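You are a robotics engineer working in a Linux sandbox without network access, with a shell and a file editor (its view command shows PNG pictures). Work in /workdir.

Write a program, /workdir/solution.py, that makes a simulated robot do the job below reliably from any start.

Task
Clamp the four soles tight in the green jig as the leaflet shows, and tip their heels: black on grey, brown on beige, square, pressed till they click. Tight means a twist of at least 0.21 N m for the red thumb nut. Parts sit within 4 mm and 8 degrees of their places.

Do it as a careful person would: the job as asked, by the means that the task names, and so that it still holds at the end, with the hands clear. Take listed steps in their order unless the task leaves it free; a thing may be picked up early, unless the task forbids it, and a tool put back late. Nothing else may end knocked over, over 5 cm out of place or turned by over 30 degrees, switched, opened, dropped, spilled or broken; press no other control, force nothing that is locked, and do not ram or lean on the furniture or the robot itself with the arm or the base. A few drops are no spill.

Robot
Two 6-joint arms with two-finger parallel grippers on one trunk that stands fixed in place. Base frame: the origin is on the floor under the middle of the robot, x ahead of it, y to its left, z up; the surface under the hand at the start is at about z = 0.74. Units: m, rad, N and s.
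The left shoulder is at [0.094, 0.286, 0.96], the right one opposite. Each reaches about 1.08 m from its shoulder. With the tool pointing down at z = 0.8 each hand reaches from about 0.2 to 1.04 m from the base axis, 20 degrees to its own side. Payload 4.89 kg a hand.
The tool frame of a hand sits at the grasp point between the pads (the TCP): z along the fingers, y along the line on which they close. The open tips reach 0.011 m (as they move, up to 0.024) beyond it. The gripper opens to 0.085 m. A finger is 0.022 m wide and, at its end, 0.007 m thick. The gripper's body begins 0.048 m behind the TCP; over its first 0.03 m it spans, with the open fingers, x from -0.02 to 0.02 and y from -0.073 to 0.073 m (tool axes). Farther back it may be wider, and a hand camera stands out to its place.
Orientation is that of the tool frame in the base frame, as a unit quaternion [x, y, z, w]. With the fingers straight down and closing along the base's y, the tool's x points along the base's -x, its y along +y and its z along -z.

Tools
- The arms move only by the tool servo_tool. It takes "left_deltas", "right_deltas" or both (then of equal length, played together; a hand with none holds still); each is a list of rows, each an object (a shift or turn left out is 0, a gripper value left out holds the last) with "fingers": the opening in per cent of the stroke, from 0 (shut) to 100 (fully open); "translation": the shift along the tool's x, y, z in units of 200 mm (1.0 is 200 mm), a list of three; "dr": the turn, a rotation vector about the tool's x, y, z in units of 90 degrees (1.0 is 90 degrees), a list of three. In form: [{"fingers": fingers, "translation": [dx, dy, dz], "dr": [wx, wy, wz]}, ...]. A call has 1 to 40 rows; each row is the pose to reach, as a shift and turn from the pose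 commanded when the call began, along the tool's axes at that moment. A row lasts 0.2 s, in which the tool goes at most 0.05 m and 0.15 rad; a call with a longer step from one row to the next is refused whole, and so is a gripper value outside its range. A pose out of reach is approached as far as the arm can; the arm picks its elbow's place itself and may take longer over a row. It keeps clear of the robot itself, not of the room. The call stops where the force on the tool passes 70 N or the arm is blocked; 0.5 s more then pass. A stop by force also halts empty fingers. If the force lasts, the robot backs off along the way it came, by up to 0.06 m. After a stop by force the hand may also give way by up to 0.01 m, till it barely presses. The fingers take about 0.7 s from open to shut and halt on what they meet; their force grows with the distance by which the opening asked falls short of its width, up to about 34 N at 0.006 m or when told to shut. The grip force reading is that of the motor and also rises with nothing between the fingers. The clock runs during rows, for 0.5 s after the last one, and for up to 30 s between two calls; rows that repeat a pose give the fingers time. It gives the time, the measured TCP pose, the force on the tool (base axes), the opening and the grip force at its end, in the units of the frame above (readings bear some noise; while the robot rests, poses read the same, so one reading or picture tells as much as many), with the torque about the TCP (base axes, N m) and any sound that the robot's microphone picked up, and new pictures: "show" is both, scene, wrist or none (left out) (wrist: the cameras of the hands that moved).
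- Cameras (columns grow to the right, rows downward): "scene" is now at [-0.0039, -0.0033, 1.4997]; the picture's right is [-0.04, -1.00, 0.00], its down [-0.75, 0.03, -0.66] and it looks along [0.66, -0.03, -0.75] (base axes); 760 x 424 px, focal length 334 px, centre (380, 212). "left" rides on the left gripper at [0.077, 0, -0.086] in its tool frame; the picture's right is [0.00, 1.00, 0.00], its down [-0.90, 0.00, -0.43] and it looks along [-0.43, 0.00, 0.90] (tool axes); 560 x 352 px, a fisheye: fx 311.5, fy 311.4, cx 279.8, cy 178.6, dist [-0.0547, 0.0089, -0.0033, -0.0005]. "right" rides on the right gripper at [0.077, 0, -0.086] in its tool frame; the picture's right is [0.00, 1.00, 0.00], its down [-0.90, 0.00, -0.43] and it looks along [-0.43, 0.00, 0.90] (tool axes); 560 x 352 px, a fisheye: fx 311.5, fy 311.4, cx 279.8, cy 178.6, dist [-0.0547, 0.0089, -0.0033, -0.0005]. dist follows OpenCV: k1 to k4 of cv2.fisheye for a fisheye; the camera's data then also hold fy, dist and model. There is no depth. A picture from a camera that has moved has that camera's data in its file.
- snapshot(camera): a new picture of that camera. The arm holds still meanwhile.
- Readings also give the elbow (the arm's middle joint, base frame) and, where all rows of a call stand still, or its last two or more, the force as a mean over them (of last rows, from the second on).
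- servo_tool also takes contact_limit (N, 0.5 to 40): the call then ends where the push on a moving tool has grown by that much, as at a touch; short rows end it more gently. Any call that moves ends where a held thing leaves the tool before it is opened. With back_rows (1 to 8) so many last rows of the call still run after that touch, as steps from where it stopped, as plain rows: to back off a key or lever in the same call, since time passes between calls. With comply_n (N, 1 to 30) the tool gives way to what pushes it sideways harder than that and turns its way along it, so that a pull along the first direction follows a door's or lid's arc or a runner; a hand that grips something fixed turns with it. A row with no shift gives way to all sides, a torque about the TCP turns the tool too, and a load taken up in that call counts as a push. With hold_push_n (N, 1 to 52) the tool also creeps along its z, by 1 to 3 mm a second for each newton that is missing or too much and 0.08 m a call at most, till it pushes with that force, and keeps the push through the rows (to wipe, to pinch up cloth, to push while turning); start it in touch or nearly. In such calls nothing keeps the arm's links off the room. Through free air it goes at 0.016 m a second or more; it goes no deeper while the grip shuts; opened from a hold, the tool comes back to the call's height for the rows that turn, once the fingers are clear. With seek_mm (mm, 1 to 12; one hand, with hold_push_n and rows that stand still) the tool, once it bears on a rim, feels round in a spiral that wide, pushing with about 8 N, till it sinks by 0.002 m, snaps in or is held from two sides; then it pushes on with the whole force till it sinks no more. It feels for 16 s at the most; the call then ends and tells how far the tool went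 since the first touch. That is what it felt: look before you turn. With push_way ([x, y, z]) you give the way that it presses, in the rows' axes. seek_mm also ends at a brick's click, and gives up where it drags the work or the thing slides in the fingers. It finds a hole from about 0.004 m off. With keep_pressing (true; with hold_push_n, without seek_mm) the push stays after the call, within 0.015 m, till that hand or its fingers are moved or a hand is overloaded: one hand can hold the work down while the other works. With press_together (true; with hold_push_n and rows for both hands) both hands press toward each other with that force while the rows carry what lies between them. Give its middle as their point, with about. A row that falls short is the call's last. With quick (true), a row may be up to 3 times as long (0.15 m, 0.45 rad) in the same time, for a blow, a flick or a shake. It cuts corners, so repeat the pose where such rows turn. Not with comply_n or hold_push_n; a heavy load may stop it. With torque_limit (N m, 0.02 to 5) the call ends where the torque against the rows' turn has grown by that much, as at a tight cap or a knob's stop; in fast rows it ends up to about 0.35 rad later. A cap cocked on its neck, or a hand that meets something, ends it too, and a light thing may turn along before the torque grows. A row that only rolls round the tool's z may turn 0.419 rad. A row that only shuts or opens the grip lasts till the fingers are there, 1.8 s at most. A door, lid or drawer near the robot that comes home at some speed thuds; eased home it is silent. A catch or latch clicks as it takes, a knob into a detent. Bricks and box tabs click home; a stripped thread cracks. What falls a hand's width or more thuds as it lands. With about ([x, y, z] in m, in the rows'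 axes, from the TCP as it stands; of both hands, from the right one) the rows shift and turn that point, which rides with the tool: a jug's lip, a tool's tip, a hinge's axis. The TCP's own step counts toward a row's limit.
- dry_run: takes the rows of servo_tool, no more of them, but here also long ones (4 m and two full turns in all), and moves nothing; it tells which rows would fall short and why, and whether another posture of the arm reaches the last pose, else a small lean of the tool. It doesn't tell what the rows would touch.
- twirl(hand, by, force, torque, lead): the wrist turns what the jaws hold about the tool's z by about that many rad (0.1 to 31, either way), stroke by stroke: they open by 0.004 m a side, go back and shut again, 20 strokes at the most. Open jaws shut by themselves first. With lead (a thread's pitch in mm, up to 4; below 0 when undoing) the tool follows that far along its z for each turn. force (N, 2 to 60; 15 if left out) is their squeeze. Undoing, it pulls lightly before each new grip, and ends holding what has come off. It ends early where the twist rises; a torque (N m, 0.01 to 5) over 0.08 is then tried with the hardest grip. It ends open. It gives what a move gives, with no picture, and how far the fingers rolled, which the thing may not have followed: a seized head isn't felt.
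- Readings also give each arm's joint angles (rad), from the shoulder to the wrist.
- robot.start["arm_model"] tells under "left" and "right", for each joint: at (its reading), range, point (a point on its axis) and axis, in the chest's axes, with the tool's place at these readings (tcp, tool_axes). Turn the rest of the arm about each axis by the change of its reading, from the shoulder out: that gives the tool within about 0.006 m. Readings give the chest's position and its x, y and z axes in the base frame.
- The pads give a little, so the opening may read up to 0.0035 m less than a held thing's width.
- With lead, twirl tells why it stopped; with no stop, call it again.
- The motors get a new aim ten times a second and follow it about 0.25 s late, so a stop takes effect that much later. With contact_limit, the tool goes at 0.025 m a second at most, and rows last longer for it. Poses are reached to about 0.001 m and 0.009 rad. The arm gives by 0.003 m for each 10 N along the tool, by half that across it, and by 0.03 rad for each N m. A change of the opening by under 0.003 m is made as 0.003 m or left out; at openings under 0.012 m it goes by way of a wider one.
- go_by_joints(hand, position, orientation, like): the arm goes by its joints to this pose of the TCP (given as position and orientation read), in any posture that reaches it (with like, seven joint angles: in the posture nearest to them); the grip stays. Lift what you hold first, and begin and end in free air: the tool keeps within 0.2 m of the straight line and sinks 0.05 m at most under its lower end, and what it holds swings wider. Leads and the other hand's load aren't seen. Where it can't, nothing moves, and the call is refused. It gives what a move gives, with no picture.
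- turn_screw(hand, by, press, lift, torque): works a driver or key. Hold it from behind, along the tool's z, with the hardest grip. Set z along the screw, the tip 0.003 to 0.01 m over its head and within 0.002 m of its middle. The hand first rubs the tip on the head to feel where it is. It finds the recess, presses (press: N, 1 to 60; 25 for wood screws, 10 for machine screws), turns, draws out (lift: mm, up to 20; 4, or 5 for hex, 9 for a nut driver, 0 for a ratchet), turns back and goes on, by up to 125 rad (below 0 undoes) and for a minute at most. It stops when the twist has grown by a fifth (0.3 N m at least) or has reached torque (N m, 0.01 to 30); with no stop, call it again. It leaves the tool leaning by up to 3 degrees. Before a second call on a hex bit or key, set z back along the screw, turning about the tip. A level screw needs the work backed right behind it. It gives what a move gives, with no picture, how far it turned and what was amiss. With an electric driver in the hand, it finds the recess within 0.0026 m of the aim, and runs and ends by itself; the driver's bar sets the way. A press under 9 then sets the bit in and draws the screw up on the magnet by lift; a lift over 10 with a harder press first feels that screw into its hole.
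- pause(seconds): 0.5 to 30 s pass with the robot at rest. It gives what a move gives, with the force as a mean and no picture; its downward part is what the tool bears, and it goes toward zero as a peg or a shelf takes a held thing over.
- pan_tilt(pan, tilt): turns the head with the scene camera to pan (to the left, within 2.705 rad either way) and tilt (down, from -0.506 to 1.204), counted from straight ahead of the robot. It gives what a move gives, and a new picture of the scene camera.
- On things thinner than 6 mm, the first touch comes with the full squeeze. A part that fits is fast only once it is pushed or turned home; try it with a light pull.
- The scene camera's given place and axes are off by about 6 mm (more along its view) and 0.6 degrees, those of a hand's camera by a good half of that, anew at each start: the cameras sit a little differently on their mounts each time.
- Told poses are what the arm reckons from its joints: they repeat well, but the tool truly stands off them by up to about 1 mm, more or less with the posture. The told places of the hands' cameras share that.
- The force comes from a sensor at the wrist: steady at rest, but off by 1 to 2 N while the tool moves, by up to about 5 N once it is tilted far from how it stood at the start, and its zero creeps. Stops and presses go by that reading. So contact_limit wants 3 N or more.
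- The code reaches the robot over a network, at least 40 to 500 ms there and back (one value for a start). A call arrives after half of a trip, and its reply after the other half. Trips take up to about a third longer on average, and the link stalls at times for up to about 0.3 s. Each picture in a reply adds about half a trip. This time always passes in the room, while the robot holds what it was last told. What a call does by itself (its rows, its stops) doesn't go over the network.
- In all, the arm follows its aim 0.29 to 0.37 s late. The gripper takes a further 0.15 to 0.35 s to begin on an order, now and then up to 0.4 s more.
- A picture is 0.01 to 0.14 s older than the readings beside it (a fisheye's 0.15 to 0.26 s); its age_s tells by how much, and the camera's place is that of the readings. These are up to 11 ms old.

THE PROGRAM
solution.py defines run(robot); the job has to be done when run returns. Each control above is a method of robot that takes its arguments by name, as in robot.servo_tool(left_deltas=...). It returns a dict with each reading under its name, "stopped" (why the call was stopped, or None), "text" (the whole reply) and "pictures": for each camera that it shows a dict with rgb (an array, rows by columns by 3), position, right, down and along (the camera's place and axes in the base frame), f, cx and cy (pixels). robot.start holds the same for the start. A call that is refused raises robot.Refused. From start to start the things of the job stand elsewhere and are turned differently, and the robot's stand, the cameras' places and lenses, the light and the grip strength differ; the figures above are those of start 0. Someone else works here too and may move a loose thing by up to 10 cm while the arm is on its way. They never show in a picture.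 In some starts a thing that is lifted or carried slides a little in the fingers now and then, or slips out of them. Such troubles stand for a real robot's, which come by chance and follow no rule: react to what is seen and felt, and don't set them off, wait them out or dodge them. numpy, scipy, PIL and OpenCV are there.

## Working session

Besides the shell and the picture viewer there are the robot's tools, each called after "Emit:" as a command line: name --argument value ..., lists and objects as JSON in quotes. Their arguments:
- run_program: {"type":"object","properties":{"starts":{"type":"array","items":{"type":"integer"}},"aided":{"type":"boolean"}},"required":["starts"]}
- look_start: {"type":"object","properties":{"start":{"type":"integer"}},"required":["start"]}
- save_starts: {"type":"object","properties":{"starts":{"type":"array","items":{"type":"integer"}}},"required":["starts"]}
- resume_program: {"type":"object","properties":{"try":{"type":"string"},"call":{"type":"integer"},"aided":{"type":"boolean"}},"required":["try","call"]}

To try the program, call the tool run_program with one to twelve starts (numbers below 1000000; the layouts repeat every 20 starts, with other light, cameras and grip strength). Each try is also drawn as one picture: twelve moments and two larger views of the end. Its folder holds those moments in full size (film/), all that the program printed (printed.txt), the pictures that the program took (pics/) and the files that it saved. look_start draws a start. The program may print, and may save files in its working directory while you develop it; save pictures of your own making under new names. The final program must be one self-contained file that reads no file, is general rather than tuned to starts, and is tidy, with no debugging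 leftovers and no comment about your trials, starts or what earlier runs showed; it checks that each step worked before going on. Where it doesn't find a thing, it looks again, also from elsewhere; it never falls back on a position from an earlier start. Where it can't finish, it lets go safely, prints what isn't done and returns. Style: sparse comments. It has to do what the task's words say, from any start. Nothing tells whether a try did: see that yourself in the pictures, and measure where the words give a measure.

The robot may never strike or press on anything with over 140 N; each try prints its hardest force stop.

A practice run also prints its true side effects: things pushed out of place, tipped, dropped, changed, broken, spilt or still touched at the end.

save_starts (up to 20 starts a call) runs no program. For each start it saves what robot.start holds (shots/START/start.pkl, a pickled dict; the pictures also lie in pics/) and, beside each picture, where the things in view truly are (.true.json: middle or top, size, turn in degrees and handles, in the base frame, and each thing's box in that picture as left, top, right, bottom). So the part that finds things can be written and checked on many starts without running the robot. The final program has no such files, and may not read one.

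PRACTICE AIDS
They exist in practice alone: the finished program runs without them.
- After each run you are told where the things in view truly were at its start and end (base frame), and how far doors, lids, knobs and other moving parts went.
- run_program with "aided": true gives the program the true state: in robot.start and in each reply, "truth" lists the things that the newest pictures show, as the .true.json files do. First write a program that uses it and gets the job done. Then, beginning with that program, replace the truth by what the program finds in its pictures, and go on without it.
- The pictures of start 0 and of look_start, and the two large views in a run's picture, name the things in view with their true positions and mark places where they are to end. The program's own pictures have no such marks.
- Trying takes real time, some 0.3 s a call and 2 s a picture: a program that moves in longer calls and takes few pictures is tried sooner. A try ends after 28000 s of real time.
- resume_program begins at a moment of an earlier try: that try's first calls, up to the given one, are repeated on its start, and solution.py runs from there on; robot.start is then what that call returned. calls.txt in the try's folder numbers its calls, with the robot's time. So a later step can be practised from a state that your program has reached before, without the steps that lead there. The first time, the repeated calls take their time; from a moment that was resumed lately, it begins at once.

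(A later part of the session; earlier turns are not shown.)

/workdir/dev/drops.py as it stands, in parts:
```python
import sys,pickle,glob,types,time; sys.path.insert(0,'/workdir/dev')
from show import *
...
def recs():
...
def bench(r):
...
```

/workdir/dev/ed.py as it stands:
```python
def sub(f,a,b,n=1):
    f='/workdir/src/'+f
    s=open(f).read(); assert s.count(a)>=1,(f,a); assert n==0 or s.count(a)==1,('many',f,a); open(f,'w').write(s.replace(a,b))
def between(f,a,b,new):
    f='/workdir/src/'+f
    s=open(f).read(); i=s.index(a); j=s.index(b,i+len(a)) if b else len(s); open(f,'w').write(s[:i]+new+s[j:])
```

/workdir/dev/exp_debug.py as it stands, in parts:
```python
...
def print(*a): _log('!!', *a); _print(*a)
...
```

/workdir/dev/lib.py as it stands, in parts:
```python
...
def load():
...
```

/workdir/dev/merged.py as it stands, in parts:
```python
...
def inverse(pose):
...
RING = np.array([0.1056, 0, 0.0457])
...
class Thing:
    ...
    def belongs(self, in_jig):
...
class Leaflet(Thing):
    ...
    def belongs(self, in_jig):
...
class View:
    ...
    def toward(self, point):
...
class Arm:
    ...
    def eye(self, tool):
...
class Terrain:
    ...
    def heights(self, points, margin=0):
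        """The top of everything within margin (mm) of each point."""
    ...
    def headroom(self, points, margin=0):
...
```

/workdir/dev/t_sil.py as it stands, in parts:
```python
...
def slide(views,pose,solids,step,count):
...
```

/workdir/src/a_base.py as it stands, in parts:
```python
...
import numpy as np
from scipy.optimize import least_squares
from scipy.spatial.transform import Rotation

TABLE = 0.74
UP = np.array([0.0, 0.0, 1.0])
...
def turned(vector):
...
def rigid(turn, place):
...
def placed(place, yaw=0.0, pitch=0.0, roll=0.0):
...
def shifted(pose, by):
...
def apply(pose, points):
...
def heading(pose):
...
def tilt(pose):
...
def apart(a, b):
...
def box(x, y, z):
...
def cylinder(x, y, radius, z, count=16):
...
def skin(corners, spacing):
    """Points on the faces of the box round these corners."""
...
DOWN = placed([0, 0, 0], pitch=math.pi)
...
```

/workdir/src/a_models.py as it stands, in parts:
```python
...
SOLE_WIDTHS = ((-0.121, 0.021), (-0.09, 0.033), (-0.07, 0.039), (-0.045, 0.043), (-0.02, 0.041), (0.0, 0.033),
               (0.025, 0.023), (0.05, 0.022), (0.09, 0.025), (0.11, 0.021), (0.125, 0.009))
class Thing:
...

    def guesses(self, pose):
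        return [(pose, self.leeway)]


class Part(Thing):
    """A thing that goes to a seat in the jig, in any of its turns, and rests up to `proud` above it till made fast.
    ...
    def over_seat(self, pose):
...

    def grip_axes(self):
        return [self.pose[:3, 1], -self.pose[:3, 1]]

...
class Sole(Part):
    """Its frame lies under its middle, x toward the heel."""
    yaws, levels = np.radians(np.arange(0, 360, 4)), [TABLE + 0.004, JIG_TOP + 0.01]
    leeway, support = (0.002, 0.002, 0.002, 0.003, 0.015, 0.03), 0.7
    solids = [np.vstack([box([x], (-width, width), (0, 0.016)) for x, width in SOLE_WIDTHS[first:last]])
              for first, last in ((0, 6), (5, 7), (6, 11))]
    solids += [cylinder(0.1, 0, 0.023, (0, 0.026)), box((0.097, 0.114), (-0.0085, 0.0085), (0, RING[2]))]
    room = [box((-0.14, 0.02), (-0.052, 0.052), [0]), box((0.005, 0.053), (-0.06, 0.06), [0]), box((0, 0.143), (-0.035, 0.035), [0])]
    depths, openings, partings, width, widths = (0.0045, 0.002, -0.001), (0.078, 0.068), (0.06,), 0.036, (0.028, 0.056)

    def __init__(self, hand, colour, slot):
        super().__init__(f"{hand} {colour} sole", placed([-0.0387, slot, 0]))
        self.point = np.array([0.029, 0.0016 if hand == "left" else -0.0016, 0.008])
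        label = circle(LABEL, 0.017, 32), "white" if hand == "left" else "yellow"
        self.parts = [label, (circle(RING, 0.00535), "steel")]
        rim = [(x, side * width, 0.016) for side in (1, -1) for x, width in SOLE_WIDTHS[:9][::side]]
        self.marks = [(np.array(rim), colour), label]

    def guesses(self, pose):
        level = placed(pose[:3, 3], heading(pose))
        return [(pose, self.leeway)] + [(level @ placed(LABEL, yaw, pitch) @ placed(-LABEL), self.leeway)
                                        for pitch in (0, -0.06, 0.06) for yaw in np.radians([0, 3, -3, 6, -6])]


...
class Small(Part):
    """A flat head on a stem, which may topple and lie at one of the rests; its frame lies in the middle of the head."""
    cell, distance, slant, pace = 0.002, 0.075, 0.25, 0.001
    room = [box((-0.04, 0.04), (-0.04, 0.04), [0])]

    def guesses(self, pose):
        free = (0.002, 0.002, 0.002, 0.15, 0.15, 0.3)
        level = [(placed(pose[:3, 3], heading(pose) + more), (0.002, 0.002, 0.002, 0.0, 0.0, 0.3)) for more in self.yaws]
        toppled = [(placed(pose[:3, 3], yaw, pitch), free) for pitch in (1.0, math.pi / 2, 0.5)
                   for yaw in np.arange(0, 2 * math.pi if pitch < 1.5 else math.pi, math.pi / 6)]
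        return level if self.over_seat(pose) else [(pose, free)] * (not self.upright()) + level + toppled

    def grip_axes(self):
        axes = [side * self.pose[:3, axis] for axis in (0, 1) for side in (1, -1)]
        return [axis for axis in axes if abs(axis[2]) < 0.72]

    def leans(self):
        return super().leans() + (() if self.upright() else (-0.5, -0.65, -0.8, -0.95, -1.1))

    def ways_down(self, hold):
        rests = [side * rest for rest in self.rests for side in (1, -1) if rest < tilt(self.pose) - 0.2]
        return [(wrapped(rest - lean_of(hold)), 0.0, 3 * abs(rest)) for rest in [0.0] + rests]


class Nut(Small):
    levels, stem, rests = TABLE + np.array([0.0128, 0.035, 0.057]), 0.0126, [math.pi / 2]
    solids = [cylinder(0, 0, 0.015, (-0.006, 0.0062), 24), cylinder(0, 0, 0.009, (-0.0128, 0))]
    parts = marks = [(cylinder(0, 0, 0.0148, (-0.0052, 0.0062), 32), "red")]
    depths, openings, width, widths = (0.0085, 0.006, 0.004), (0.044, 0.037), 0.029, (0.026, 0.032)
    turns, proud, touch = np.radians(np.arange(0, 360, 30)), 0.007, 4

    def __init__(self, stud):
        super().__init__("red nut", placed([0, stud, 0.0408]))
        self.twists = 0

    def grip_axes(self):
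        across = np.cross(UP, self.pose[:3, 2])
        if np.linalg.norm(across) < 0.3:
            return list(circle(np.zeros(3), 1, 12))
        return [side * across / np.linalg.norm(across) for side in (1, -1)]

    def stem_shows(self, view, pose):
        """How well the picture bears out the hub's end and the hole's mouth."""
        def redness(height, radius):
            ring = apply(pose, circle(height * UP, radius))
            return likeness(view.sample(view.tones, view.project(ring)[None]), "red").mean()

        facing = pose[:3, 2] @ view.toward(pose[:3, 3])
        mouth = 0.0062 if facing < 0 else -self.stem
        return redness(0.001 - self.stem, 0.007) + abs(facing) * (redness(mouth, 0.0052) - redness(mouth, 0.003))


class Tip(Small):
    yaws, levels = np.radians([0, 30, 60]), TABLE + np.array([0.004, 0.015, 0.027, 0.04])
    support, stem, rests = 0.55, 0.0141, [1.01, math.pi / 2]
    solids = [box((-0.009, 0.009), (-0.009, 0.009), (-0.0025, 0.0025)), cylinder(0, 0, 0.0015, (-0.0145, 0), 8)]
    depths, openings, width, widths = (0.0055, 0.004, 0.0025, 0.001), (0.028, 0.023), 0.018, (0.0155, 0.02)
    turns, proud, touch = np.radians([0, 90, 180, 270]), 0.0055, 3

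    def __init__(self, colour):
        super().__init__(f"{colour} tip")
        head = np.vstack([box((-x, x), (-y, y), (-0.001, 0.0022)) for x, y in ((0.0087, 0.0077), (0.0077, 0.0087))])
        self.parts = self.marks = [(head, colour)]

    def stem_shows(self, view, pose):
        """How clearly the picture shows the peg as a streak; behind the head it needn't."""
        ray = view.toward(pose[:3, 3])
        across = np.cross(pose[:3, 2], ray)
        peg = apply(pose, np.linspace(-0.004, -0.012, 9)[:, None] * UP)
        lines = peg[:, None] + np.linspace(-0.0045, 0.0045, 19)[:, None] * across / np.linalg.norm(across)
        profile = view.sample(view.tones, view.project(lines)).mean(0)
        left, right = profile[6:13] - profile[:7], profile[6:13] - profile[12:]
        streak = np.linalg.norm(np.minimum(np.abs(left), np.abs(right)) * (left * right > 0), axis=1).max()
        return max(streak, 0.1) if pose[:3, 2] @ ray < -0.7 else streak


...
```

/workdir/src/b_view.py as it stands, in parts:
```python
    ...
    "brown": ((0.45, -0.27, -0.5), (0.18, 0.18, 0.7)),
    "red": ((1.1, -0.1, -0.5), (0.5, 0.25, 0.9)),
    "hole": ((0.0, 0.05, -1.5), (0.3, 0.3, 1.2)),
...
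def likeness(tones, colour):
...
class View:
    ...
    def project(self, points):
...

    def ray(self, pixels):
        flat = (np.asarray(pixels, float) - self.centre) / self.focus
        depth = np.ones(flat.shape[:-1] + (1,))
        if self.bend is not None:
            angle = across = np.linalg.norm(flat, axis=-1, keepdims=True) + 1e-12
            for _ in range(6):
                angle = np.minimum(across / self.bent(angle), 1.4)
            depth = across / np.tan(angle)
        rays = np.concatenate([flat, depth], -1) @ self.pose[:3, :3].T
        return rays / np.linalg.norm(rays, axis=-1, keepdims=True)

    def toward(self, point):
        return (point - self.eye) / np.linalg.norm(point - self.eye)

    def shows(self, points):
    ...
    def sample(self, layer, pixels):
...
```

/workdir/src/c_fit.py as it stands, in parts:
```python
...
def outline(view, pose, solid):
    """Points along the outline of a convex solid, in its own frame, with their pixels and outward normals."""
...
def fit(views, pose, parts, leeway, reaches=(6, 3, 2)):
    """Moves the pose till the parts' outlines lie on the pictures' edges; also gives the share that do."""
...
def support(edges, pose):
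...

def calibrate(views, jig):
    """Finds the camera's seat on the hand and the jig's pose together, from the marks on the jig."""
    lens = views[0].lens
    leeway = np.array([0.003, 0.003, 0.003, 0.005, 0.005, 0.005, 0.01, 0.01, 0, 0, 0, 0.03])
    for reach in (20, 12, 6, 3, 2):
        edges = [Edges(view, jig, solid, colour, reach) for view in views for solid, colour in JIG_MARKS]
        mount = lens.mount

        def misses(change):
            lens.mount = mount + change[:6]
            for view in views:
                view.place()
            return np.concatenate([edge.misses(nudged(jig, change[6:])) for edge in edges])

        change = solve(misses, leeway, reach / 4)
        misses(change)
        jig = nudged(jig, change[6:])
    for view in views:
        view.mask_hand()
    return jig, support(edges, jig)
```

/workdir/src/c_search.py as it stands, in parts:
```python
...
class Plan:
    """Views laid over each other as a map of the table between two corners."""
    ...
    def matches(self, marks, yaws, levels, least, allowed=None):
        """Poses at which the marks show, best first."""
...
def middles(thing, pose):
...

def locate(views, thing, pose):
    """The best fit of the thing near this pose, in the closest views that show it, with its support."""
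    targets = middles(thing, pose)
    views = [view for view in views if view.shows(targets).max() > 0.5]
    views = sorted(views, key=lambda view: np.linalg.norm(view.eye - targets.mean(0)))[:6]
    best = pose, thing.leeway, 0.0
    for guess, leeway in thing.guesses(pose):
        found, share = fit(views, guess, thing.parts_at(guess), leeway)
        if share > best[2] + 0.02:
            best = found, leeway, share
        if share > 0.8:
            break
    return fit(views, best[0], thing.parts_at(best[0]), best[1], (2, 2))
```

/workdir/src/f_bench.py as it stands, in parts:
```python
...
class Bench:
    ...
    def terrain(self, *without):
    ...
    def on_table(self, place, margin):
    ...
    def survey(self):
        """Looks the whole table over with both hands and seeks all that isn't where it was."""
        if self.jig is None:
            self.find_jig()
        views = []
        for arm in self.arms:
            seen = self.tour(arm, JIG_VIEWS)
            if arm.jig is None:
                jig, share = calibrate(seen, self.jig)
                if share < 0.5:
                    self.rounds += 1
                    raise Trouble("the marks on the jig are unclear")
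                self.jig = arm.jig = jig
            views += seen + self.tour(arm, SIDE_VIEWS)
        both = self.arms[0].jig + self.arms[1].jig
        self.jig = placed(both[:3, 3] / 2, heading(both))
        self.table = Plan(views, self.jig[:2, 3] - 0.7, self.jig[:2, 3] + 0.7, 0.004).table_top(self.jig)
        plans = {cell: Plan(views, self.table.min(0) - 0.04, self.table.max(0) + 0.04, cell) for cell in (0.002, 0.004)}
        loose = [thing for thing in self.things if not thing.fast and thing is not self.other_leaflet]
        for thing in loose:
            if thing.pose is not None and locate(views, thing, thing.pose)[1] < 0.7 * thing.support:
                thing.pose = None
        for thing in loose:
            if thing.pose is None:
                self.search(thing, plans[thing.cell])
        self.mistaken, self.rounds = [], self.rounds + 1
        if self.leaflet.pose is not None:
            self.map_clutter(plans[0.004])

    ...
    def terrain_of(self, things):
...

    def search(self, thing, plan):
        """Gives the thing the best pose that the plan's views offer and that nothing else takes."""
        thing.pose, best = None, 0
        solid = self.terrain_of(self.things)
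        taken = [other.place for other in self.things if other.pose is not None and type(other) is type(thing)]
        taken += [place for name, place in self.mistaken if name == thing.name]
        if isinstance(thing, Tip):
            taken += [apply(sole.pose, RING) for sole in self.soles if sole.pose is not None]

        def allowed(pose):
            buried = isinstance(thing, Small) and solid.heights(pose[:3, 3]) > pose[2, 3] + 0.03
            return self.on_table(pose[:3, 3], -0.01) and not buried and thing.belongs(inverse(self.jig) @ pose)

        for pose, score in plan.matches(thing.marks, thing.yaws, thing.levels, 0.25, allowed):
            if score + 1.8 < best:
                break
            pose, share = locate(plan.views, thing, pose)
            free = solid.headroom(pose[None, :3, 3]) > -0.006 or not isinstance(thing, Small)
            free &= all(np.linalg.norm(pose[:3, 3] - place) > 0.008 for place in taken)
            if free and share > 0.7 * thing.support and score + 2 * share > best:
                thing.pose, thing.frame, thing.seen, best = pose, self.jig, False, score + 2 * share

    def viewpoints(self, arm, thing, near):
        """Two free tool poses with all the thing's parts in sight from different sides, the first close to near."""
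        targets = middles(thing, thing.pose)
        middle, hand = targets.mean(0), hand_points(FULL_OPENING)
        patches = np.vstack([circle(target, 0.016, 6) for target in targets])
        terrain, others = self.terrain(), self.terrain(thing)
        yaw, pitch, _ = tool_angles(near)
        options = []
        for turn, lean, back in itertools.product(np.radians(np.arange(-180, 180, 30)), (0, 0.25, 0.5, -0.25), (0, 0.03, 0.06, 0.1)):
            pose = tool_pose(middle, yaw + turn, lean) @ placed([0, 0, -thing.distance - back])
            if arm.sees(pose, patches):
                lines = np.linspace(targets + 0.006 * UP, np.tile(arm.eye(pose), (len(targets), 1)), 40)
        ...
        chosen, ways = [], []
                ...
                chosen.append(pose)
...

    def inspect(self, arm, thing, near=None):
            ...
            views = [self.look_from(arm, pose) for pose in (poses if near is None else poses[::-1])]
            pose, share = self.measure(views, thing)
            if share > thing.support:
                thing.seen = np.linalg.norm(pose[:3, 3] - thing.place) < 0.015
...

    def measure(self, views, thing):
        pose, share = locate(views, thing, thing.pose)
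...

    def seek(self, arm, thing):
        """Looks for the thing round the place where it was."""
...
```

```bash
cd /workdir && python3 - <<'E'
import sys; sys.path.insert(0,'/workdir/dev')
from ed import *
sub('a_base.py','from scipy.optimize import least_squares\n','')
between('a_models.py','''    def guesses(self, pose):
        free = ''','''    def grip_axes''','''    def guesses(self, pose):
        yaw = heading(pose) if abs(pose[2, 2]) > 0.9 else 0.0
        return [(placed(pose[:3, 3], yaw + more), (0.002, 0.002, 0.002, 0.0, 0.0, 0.3)) for more in self.yaws]

''')
sub('a_models.py','''    """A flat head on a stem, which may topple and lie at one of the rests; its frame lies in the middle of the head."""
''','''    """A flat head on a stem, which may topple and lie at one of the rests; its frame lies in the middle of the head."""
''')
sub('a_models.py','''        rests = [side * rest for rest in self.rests for side in (1, -1) if rest < tilt(self.pose) - 0.2]
''','''        rests = [side * rest for rest in self.rests for side in (1, -1) if rest < tilt(self.pose) + 0.3]
''')
sub('a_models.py','''    levels, stem, rests = TABLE + np.array([0.0128, 0.035, 0.057]), 0.0126, [math.pi / 2]
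    solids = [cylinder(0, 0, 0.015, (-0.006, 0.0062), 24), cylinder(0, 0, 0.009, (-0.0128, 0))]
    parts = marks = [(cylinder(0, 0, 0.0148, (-0.0052, 0.0062), 32), "red")]
''','''    levels, rests = TABLE + np.array([0.011, 0.025, 0.04, 0.055]), [math.pi / 2, math.pi]
    solids = [cylinder(0, 0, 0.0148, (-0.0056, 0.0062), 24), cylinder(0, 0, 0.008, (-0.0126, 0))]
    parts = [(cylinder(0, 0, 0.0148, (-0.0052, 0.0062), 32), "red")]
    marks = [(cylinder(0, 0, 0.013, [0.005]), "red")]
''')
sub('a_models.py','''        mouth = 0.0062 if facing < 0 else -self.stem
        return redness(0.001 - self.stem, 0.007)''','''        mouth = 0.0062 if facing < 0 else -0.0126
        return redness(-0.0116, 0.007)''')
sub('a_models.py','''    support, stem, rests = 0.55, 0.0141, [1.01, math.pi / 2]
    solids = [box((-0.009, 0.009), (-0.009, 0.009), (-0.0025, 0.0025)), cylinder(0, 0, 0.0015, (-0.0145, 0), 8)]
''','''    support, rests = 0.55, [0.98, math.pi / 2, math.pi]
    solids = [np.vstack([box((-x, x), (-y, y), (-0.0024, 0.0024)) for x, y in ((0.0089, 0.008), (0.008, 0.0089))]),
              cylinder(0, 0, 0.0015, (-0.0142, 0), 8)]
''')
sub('a_models.py','''        self.parts = self.marks = [(head, colour)]
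''','''        self.parts, self.marks = [(head, colour)], [(cylinder(0, 0, 0.007, [0.002]), colour + "ish")]
''')
sub('a_models.py','''    solids = [np.vstack([box([x], (-width, width), (0, 0.016)) for x, width in SOLE_WIDTHS[first:last]])
              for first, last in ((0, 6), (5, 7), (6, 11))]
''','''    solids = [np.vstack([box([x], (-width, width), (0, top)) for x, width in SOLE_WIDTHS[first:last]])
              for first, last, top in ((0, 6, 0.017), (5, 7, 0.016), (6, 8, 0.012), (7, 11, 0.01))]
''')
sub('b_view.py','''    "red": (''','''    "blackish": ((-0.08, 0.05, -1.1), (0.28, 0.14, 0.62)),
    "brownish": ((0.4, -0.21, -0.55), (0.23, 0.25, 0.6)),
    "red": (''')
between('b_view.py','    def ray(self, pixels):','    def toward','''    @functools.cached_property
    def grain(self):
        """For each pixel, the form that tells how clearly an edge runs across a given normal."""
        dx, dy = (cv2.Sobel(self.tones, -1, *order, scale=1 / 8) for order in ((1, 0), (0, 1)))
        form = np.stack([(dx * dx).sum(-1), 2 * (dx * dy).sum(-1), (dy * dy).sum(-1)], -1)
        return form / (form[..., :1] + form[..., 2:] + 0.0016) * self.open[..., None]

''')
sub('c_fit.py','''def calibrate(views, jig):''','''def slide(views, pose, solids, step, count):
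    """Shifts two joined solids on a grid till their silhouette lies best on edges of any colour; gives how well, too."""
    shifts = step * np.stack(np.meshgrid(*[np.arange(-count, count + 1)] * 3), -1).reshape(-1, 3)
    scores = 0
    for view in views:
        rims = [outline(view, pose, solid)[1:] for solid in solids]
        outer = [((pixels[:, None] - others) * normals).sum(-1).max(1) > 0.5 for (pixels, _), (others, normals) in zip(rims, rims[::-1])]
        pixels, normals = (np.vstack(values)[np.concatenate(outer)] for values in zip(*rims))
        moves = view.project(pose[:3, 3] + shifts) - view.project(pose[:3, 3])
        reach = np.abs(moves).max() + 0.01
        half = int(np.clip(reach / 1.2, 3, 15))
        grid = np.stack(np.meshgrid(*[np.linspace(-reach, reach, 2 * half + 1)] * 2), -1).reshape(-1, 1, 2)
        weights = np.float32(normals[:, [0, 0, 1]] * normals[:, [0, 1, 1]] / len(normals))
        chart = view.sample(view.grain, grid + pixels).reshape(2 * half + 1, 2 * half + 1, -1) @ weights.ravel()
        scores = scores + view.sample(chart, (moves / reach + 1)[None] * half)[0] / len(views)
    return shifted(pose, shifts[scores.argmax()]), scores.max()


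def tumble(views, place, solids):
    """The pose of a small thing that may lie any way up near this place, with how well its silhouette shows."""
    rough = [slide(views, placed(place, *np.radians([yaw, pitch])), solids, 0.0012, 7)
             for pitch in (0, 30, 56, 90, 124, 150, 180) for yaw in range(0, 360 if pitch % 180 else 90, 15)]
    fine = []
    for pose, _ in sorted(rough, key=lambda found: -found[1])[:4]:
        best = slide(views, pose, solids, 0.0004, 3)
        for angle, axis, side in itertools.product((0.16, 0.08, 0.04), np.eye(3), (1, -1)):
            other = slide(views, best[0] @ rigid(turned(side * angle * axis), 0), solids, 0.0004, 3)
            best = max(best, other, key=lambda found: found[1])
        fine.append(best)
    return max(fine, key=lambda found: found[1])


def calibrate(views, jig):''')
between('c_search.py','def locate(views','''    best = pose, thing.leeway''','''def locate(views, thing, pose):
    """The best fit of the thing near this pose, with its support."""
''')
between('f_bench.py','    def measure(self','    def seek(','''    def measure(self, views, thing, pose):
        """The thing's pose near this one, from the closest views that show it, with its support."""
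        targets = middles(thing, pose)
        views = sorted((view for view in views if view.shows(targets).max() > 0.5), key=lambda view: np.linalg.norm(view.eye - targets.mean(0)))
        if not isinstance(thing, Small):
            return locate(views[:6], thing, pose)
        others = self.terrain_of(other for other in self.things if other is not thing and not isinstance(other, Small))
        views = ([view for view in views if others.headroom(np.linspace(targets[0] + 0.005 * UP, view.eye, 80)) > 0] or views)[:4]
        found, share = locate(views, thing, pose)
        if views and not thing.over_seat(found):
            if share < 0.72:
                found, share = tumble(views, pose[:3, 3], thing.solids)
                share -= 0.12
            if abs(found[2, 2]) > 0.85:
                found = max(found, found @ DOWN, key=lambda way: sum(thing.stem_shows(view, way) for view in views))
                found = self.rested(views, thing, found)
        head, colour = apply(found, skin(thing.solids[0], 0.003) * 0.5), thing.marks[0][1]
        alike = sum(likeness(view.sample(view.tones, view.project(head)[None]), colour).mean() / len(views) for view in views)
        return found, share * min(1, alike / 0.45)

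    def rested(self, views, thing, pose):
        """Corrects a small thing's pose by the flat ground that it stands on, if any."""
        level = placed(pose[:3, 3], heading(pose), roll=math.pi * (pose[2, 2] < 0))
        ground = self.terrain(*self.soles, *self.nuts, *self.tips).heights(pose[:3, 3])
        gap = apply(level, np.vstack(thing.solids))[:, 2].min() - ground
        if abs(gap) > 0.003 or abs(pose[2, 2]) < 0.97:
            return pose
        return fit(views, shifted(level, -gap * UP), thing.parts, (0.002, 0.002, 0, 0, 0, 0.1), (3, 2))[0]

''')
sub('f_bench.py','pose, share = self.measure(views, thing)\n','pose, share = self.measure(views, thing, thing.pose)\n')
sub('f_bench.py','locate(views, thing, thing.pose)[1] < 0.7','self.measure(views, thing, thing.pose)[1] < 0.7')
between('f_bench.py','        for pose, score in plan.matches(thing.marks','    def viewpoints','''        for pose, score in plan.matches(thing.marks, thing.yaws if not isinstance(thing, Small) else [0], thing.levels, 0.2, allowed):
            if score + 1.8 < best or isinstance(thing, Small) and best > 1.9:
                break
            pose, share = self.measure(plan.views, thing, pose)
            free = solid.headroom(pose[None, :3, 3]) > -0.006 or not isinstance(thing, Small)
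            free &= all(np.linalg.norm(pose[:3, 3] - place) > 0.008 for place in taken)
            if free and share > 0.7 * thing.support and score + 2 * share > best:
                thing.pose, thing.frame, thing.seen, best = pose, self.jig, False, score + 2 * share

''')
E
cat > dev/ev4.py <<'E'
from t_sil import *
import pickle
P=pickle.load(open('/workdir/dev/drop_poses.pkl','rb'))
for i,r in enumerate(recs()):
    b,th=bench(r); far=[view(r['start'],s) for s in r['far']]
    for t in b.tips+b.nuts:
        if t is not th and t.pose is not None and not np.isfinite(t.pose).all(): t.pose=None
    t0=time.time(); log=[]
    old=b.measure
    def m(v,t,p):
        o=old(v,t,p); log.append('%.2f'%o[1]); return o
    b.measure=m
    b.search(th,Plan(far,r['at']-.3,r['at']+.3,.002)); dt=time.time()-t0
    line='%2d %s %s %s %.1fs '%(i,th.name,r['truth'] and r['truth']['tilt'],' '.join(log),dt)
    off=.006 if isinstance(th,Tip) else .0033
    def show(Q): return ' | tilt %.0f '%np.degrees(tilt(Q))+(str(((apply(Q,[0,0,-off])-r['truth']['centre'])*1000).round(1)) if r['truth'] else 'd %.3f'%apart(Q[:3,3],r['at']))
    if th.pose is not None:
        line+=show(th.pose)
        if r['near']:
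            Q,q=old([view(r['start'],s) for s in r['near'][:2]],th,th.pose); line+=show(Q)+' q%.2f'%q
    print(line,flush=True)
E
python3 dev/ev4.py
```

```text
 0 black tip 180 0.95 0.4s  | tilt 180 [ 0.3 -0.6  0.4] | tilt 180 [ 0.2 -0.4  0.4] q0.84
 1 black tip 175 0.74 1.5s  | tilt 178 [-0.1  0.3 -0. ] | tilt 171 [ 1.4  0.3 -0.9] q0.73
 2 brown tip None 0.94 0.3s  | tilt 180 d 0.063
 3 brown tip None 0.69 0.7s  | tilt 59 d 0.175
 4 red nut None 0.89 0.3s  | tilt 180 d 0.115
 5 black tip 90 0.49 0.65 0.54 0.56 0.35 0.55 0.28 0.57 0.55 0.37 0.17 0.00 8.1s  | tilt 90 [-0.1 -1.6 -1.6] | tilt 90 [-0.1 -1.2 -2. ] q0.69
 6 brown tip None 0.77 0.18 0.18 0.25 0.29 0.00 0.44 0.45 0.02 0.10 0.37 0.27 5.7s  | tilt 52 d 0.013
 7 brown tip None 0.96 0.3s  | tilt 180 d 0.053
 8 red nut None 0.94 0.3s  | tilt 0 d 0.137
 9 red nut None 0.90 0.3s  | tilt 180 d 0.074
10 black tip 180 0.90 0.3s  | tilt 180 [0.2 0.4 0.4] | tilt 180 [0.8 0.3 0.4] q0.86
11 brown tip 90 0.69 1.2s  | tilt 90 [ 0.9 -0.  -0.6] | tilt 88 [ 0.9 -0.  -0. ] q0.76
12 brown tip 56 0.78 1.2s  | tilt 56 [0.  0.5 0.4] | tilt 54 [ 0.6  0.7 -0.6] q0.79
13 red nut 5 0.95 0.2s  | tilt 0 [104.5 189.6  -7.2] | tilt 0 [104.8 189.3 -11.6] q0.74
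14 red nut 90 0.93 0.2s  | tilt 0 [ 80.3 517.9  34.6] | tilt 0 [ 80.3 517.9  34.6] q0.00
15 black tip 180 0.79 0.3s  | tilt 0 [ -0.3  -0.3 -11.9] | tilt 180 [ 0.2 -0.4  0.4] q0.87
16 black tip 52 0.64 0.6s  | tilt 28 [161.4 117.1  -0.1] | tilt 20 [159.2 113.3  -8. ] q0.56
17 brown tip 169 0.87 0.3s  | tilt 0 [124.3 135.3  14.7] | tilt 0 [124.2 135.1  11.5] q0.89
18 brown tip 180 0.00 0.00 0.91 0.8s  | tilt 180 [0.7 0.4 0.4] | tilt 180 [ 0.6 -0.3  0.4] q0.86
19 red nut None 0.96 0.2s  | tilt 0 d 0.279
20 red nut None 0.96 0.3s  | tilt 180 d 0.065
21 black tip 90 0.46 0.53 0.41 0.63 0.72 2.3s  | tilt 90 [ 0.9  0.3 -1.2] | tilt 90 [ 0.5  0.3 -0.8] q0.73
22 black tip None 0.85 0.3s  | tilt 180 d 0.070
23 red nut None 0.86 0.3s  | tilt 180 d 0.053
24 red nut 0 0.90 0.2s  | tilt 0 [ 0.7 -0.2  0.3] | tilt 0 [0.5 0.  0.3] q0.78
25 black tip 56 0.80 1.4s  | tilt 56 [ 0.8 -0.5  0.1] | tilt 56 [ 0.7 -0.6 -0.3] q0.74
26 black tip 175 0.82 0.76 1.1s  | tilt 180 [ 1.3 -0.3 -0.4] | tilt 170 [ 1.8 -1.2 -0.5] q0.67
27 brown tip 56 0.77 0.7s  | tilt 3 [ 93.2 159.8  23.8] | tilt 3 [ 94.4 154.6  17.8] q0.64
28 brown tip 56 0.77 1.5s  | tilt 56 [ 0.7 -0.4 -0.5] | tilt 56 [ 0.5 -0.1  0.3] q0.79
29 red nut 177 0.94 0.3s  | tilt 0 [132.3 153.6  18.7] | tilt 0 [132.3 153.6  18.7] q0.00
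```

```bash
cd /workdir && python3 - <<'E'
import sys; sys.path.insert(0,'/workdir/dev')
from ed import *
between('f_bench.py','    def search(self','    def viewpoints','''    def search(self, thing, plan):
        """Gives the thing the best pose that the plan's views offer and that nothing else takes."""
        thing.pose, best, small = None, 0, isinstance(thing, Small)
        solid = self.terrain_of(other for other in self.things if not isinstance(other, Small))
        taken = [other.place for other in self.things if other.pose is not None and type(other) is type(thing)]
        taken += [place for name, place in self.mistaken if name == thing.name]
        if isinstance(thing, Tip):
            taken += [apply(sole.pose, RING) for sole in self.soles if sole.pose is not None]

        def allowed(pose, depth=0.03):
            place = pose[:3, 3]
            rays = np.array([view.toward(place) for view in plan.views if view.shows(place[None])[0] > 0.5]).reshape(-1, 3)
            known = any((np.linalg.norm(np.cross(rays, other - place), axis=1) < 0.009).all() for other in taken)
            buried = small and solid.heights(place) > place[2] + depth
            return self.on_table(place, -0.01) and not known and not buried and thing.belongs(inverse(self.jig) @ pose)

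        for pose, score in plan.matches(thing.marks, [0] if small else thing.yaws, thing.levels, 0.2, allowed):
            if score + 1.8 < best:
                break
            pose, share = self.measure(plan.views, thing, pose)
            if share > 0.7 * thing.support and score + 2 * share > best and allowed(pose, 0.006):
                thing.pose, thing.frame, thing.seen, best = pose, self.jig, False, score + 2 * share
                if small and share > 0.68:
                    break

''')
sub('f_bench.py','''        return found, share * min(1, alike / 0.45)''','''        return found, share * min(1, alike / 0.45) * min(1, 0.7 * len(views))''')
E
python3 dev/ev4.py; cat dev/tplan.py
```

```text
 0 black tip 180 0.95 0.3s  | tilt 180 [ 0.3 -0.6  0.4] | tilt 180 [ 0.2 -0.4  0.4] q0.84
 1 black tip 175 0.74 1.0s  | tilt 178 [-0.1  0.3 -0. ] | tilt 171 [ 1.4  0.3 -0.9] q0.73
 2 brown tip None 0.94 0.4s  | tilt 180 d 0.063
 3 brown tip None 0.48 0.90 0.6s  | tilt 180 d 0.037
 4 red nut None 0.89 0.2s  | tilt 180 d 0.115
 5 black tip 90 0.49 0.65 0.38 0.39 0.35 0.38 0.20 0.40 0.39 0.37 0.17 0.00 4.8s  | tilt 90 [-0.1 -1.6 -1.6] | tilt 90 [-0.1 -1.2 -2. ] q0.69
 6 brown tip None 0.13 0.13 0.18 0.20 0.00 0.31 0.45 0.01 0.07 0.26 0.19 0.03 3.4s  | tilt 52 d 0.013
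 7 brown tip None 0.96 0.2s  | tilt 180 d 0.053
 8 red nut None 0.78 1.0s  | tilt 51 d 0.029
 9 red nut None 0.90 0.2s  | tilt 180 d 0.074
10 black tip 180 0.90 0.3s  | tilt 180 [0.2 0.4 0.4] | tilt 180 [0.8 0.3 0.4] q0.86
11 brown tip 90 0.69 1.4s  | tilt 90 [ 0.9 -0.  -0.6] | tilt 88 [ 0.9 -0.  -0. ] q0.76
12 brown tip 56 0.78 1.1s  | tilt 56 [0.  0.5 0.4] | tilt 54 [ 0.6  0.7 -0.6] q0.79
13 red nut 5 0.80 0.2s  | tilt 0 [-0.   0.2  0.8] | tilt 0 [ 0.4  0.5 -0.3] q0.85
14 red nut 90  0.2s 
15 black tip 180 0.79 0.2s  | tilt 0 [ -0.3  -0.3 -11.9] | tilt 180 [ 0.2 -0.4  0.4] q0.87
16 black tip 52 0.05 0.07 0.43 0.62 0.46 0.41 0.40 0.39 0.36 0.11 0.03 0.14 3.9s  | tilt 51 [-0.2 -0.6 -0.6] | tilt 51 [-0.  -0.4 -0.5] q0.58
17 brown tip 169 0.77 0.2s  | tilt 180 [-0.7  0.1  0.1] | tilt 165 [ 0.9  0.2 -1.3] q0.77
18 brown tip 180 0.91 0.2s  | tilt 180 [0.7 0.4 0.4] | tilt 180 [ 0.6 -0.3  0.4] q0.86
19 red nut None 0.67 0.60 0.52 0.95 0.6s  | tilt 180 d 0.050
20 red nut None 0.96 0.2s  | tilt 180 d 0.065
21 black tip 90 0.46 0.37 0.29 0.44 0.72 2.2s  | tilt 90 [ 0.9  0.3 -1.2] | tilt 90 [ 0.5  0.3 -0.8] q0.73
22 black tip None 0.85 0.2s  | tilt 180 d 0.070
23 red nut None 0.86 0.2s  | tilt 180 d 0.053
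24 red nut 0 0.90 0.2s  | tilt 0 [ 0.7 -0.2  0.3] | tilt 0 [0.5 0.  0.3] q0.78
25 black tip 56 0.80 1.0s  | tilt 56 [ 0.8 -0.5  0.1] | tilt 56 [ 0.7 -0.6 -0.3] q0.74
26 black tip 175 0.76 0.3s  | tilt 180 [ 1.3 -0.3 -0.4] | tilt 170 [ 1.8 -1.2 -0.5] q0.67
27 brown tip 56 0.72 1.0s  | tilt 51 [ 0.9 -0.7  0.9] | tilt 54 [-0.  -0.5  0.7] q0.75
28 brown tip 56 0.77 1.0s  | tilt 56 [ 0.7 -0.4 -0.5] | tilt 56 [ 0.5 -0.1  0.3] q0.79
29 red nut 177 0.86 0.2s  | tilt 180 [ 0.7 -0.  -0.7] | tilt 180 [ 0.6  0.4 -1.2] q0.90
from ev1 import *
# offline: fake a surveyed job from the dataset and plan the moves
for n in map(int,sys.argv[1:]):
    S=Set(n)
    class Rb: start=S.start
    J=Job(Rb)
    for a in J.arms: a.jig=S.jigs[a.side]; a.lens=S.lens[a.side]; a.sight=S.views('survey',a.side)[0]
    J.jig=S.jig; o=S.jig[:2,3]
    J.table=np.float32([[-.457,-.47],[-.457,1],[.36,1],[.36,-.47]]+o)
    J.travel=lambda *a,**k:None
    J.tour=lambda arm,stops:(S.views('survey',arm.side) if stops is JIG_VIEWS else [])
    t=time.time(); J.survey(); print('==',n,'survey %.1fs'%(time.time()-t),[(t.name,[np.round(x[:3,3],3).tolist() for x in truths(S,t)]) for t in J.things[2:] if t.pose is None])
    for k in range(40):
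        st=[s for s in J.steps() if s[1][0] in (J.put,J.put_aside) and J.tries[s[1]]<3 and s[1][1].pose is not None]
        if not st: break
        name,(act,p),v=st[0]; J.tries[act,p]+=1
        seating=act==J.put
        if seating and isinstance(p,Tip): J.find_hole(None,p)
        t=time.time()
        try: m=Planner(J,p).best(seating)
        except Trouble as e: print('   FAIL',name,e); continue
        vp=J.viewpoints(m.arm,p,m.grasp)
        P=Planner(J,p); c=(P.fit_hand(m.arm,m.grasp,p.openings)[0],P.fit_hand(m.arm,m.release,p.partings or p.openings)[0])
        odd=max(c)>.45 or len(vp)<2 or abs(tool_angles(m.grasp)[1])>.02 or not m.seating or time.time()-t>4
        if odd: print('  ',name[:34].ljust(34),m.arm.side[0],m.grasp[:3,3],tool_angles(m.grasp),'->',m.release[:3,3],tool_angles(m.release),m.seating,'cramp %.2f %.2f'%c,len(vp),'%.1fs'%(time.time()-t))
        p.pose=m.release@hold_of(m.grasp,p,m.axis); p.frame=m.arm.jig; p.seen=True
```

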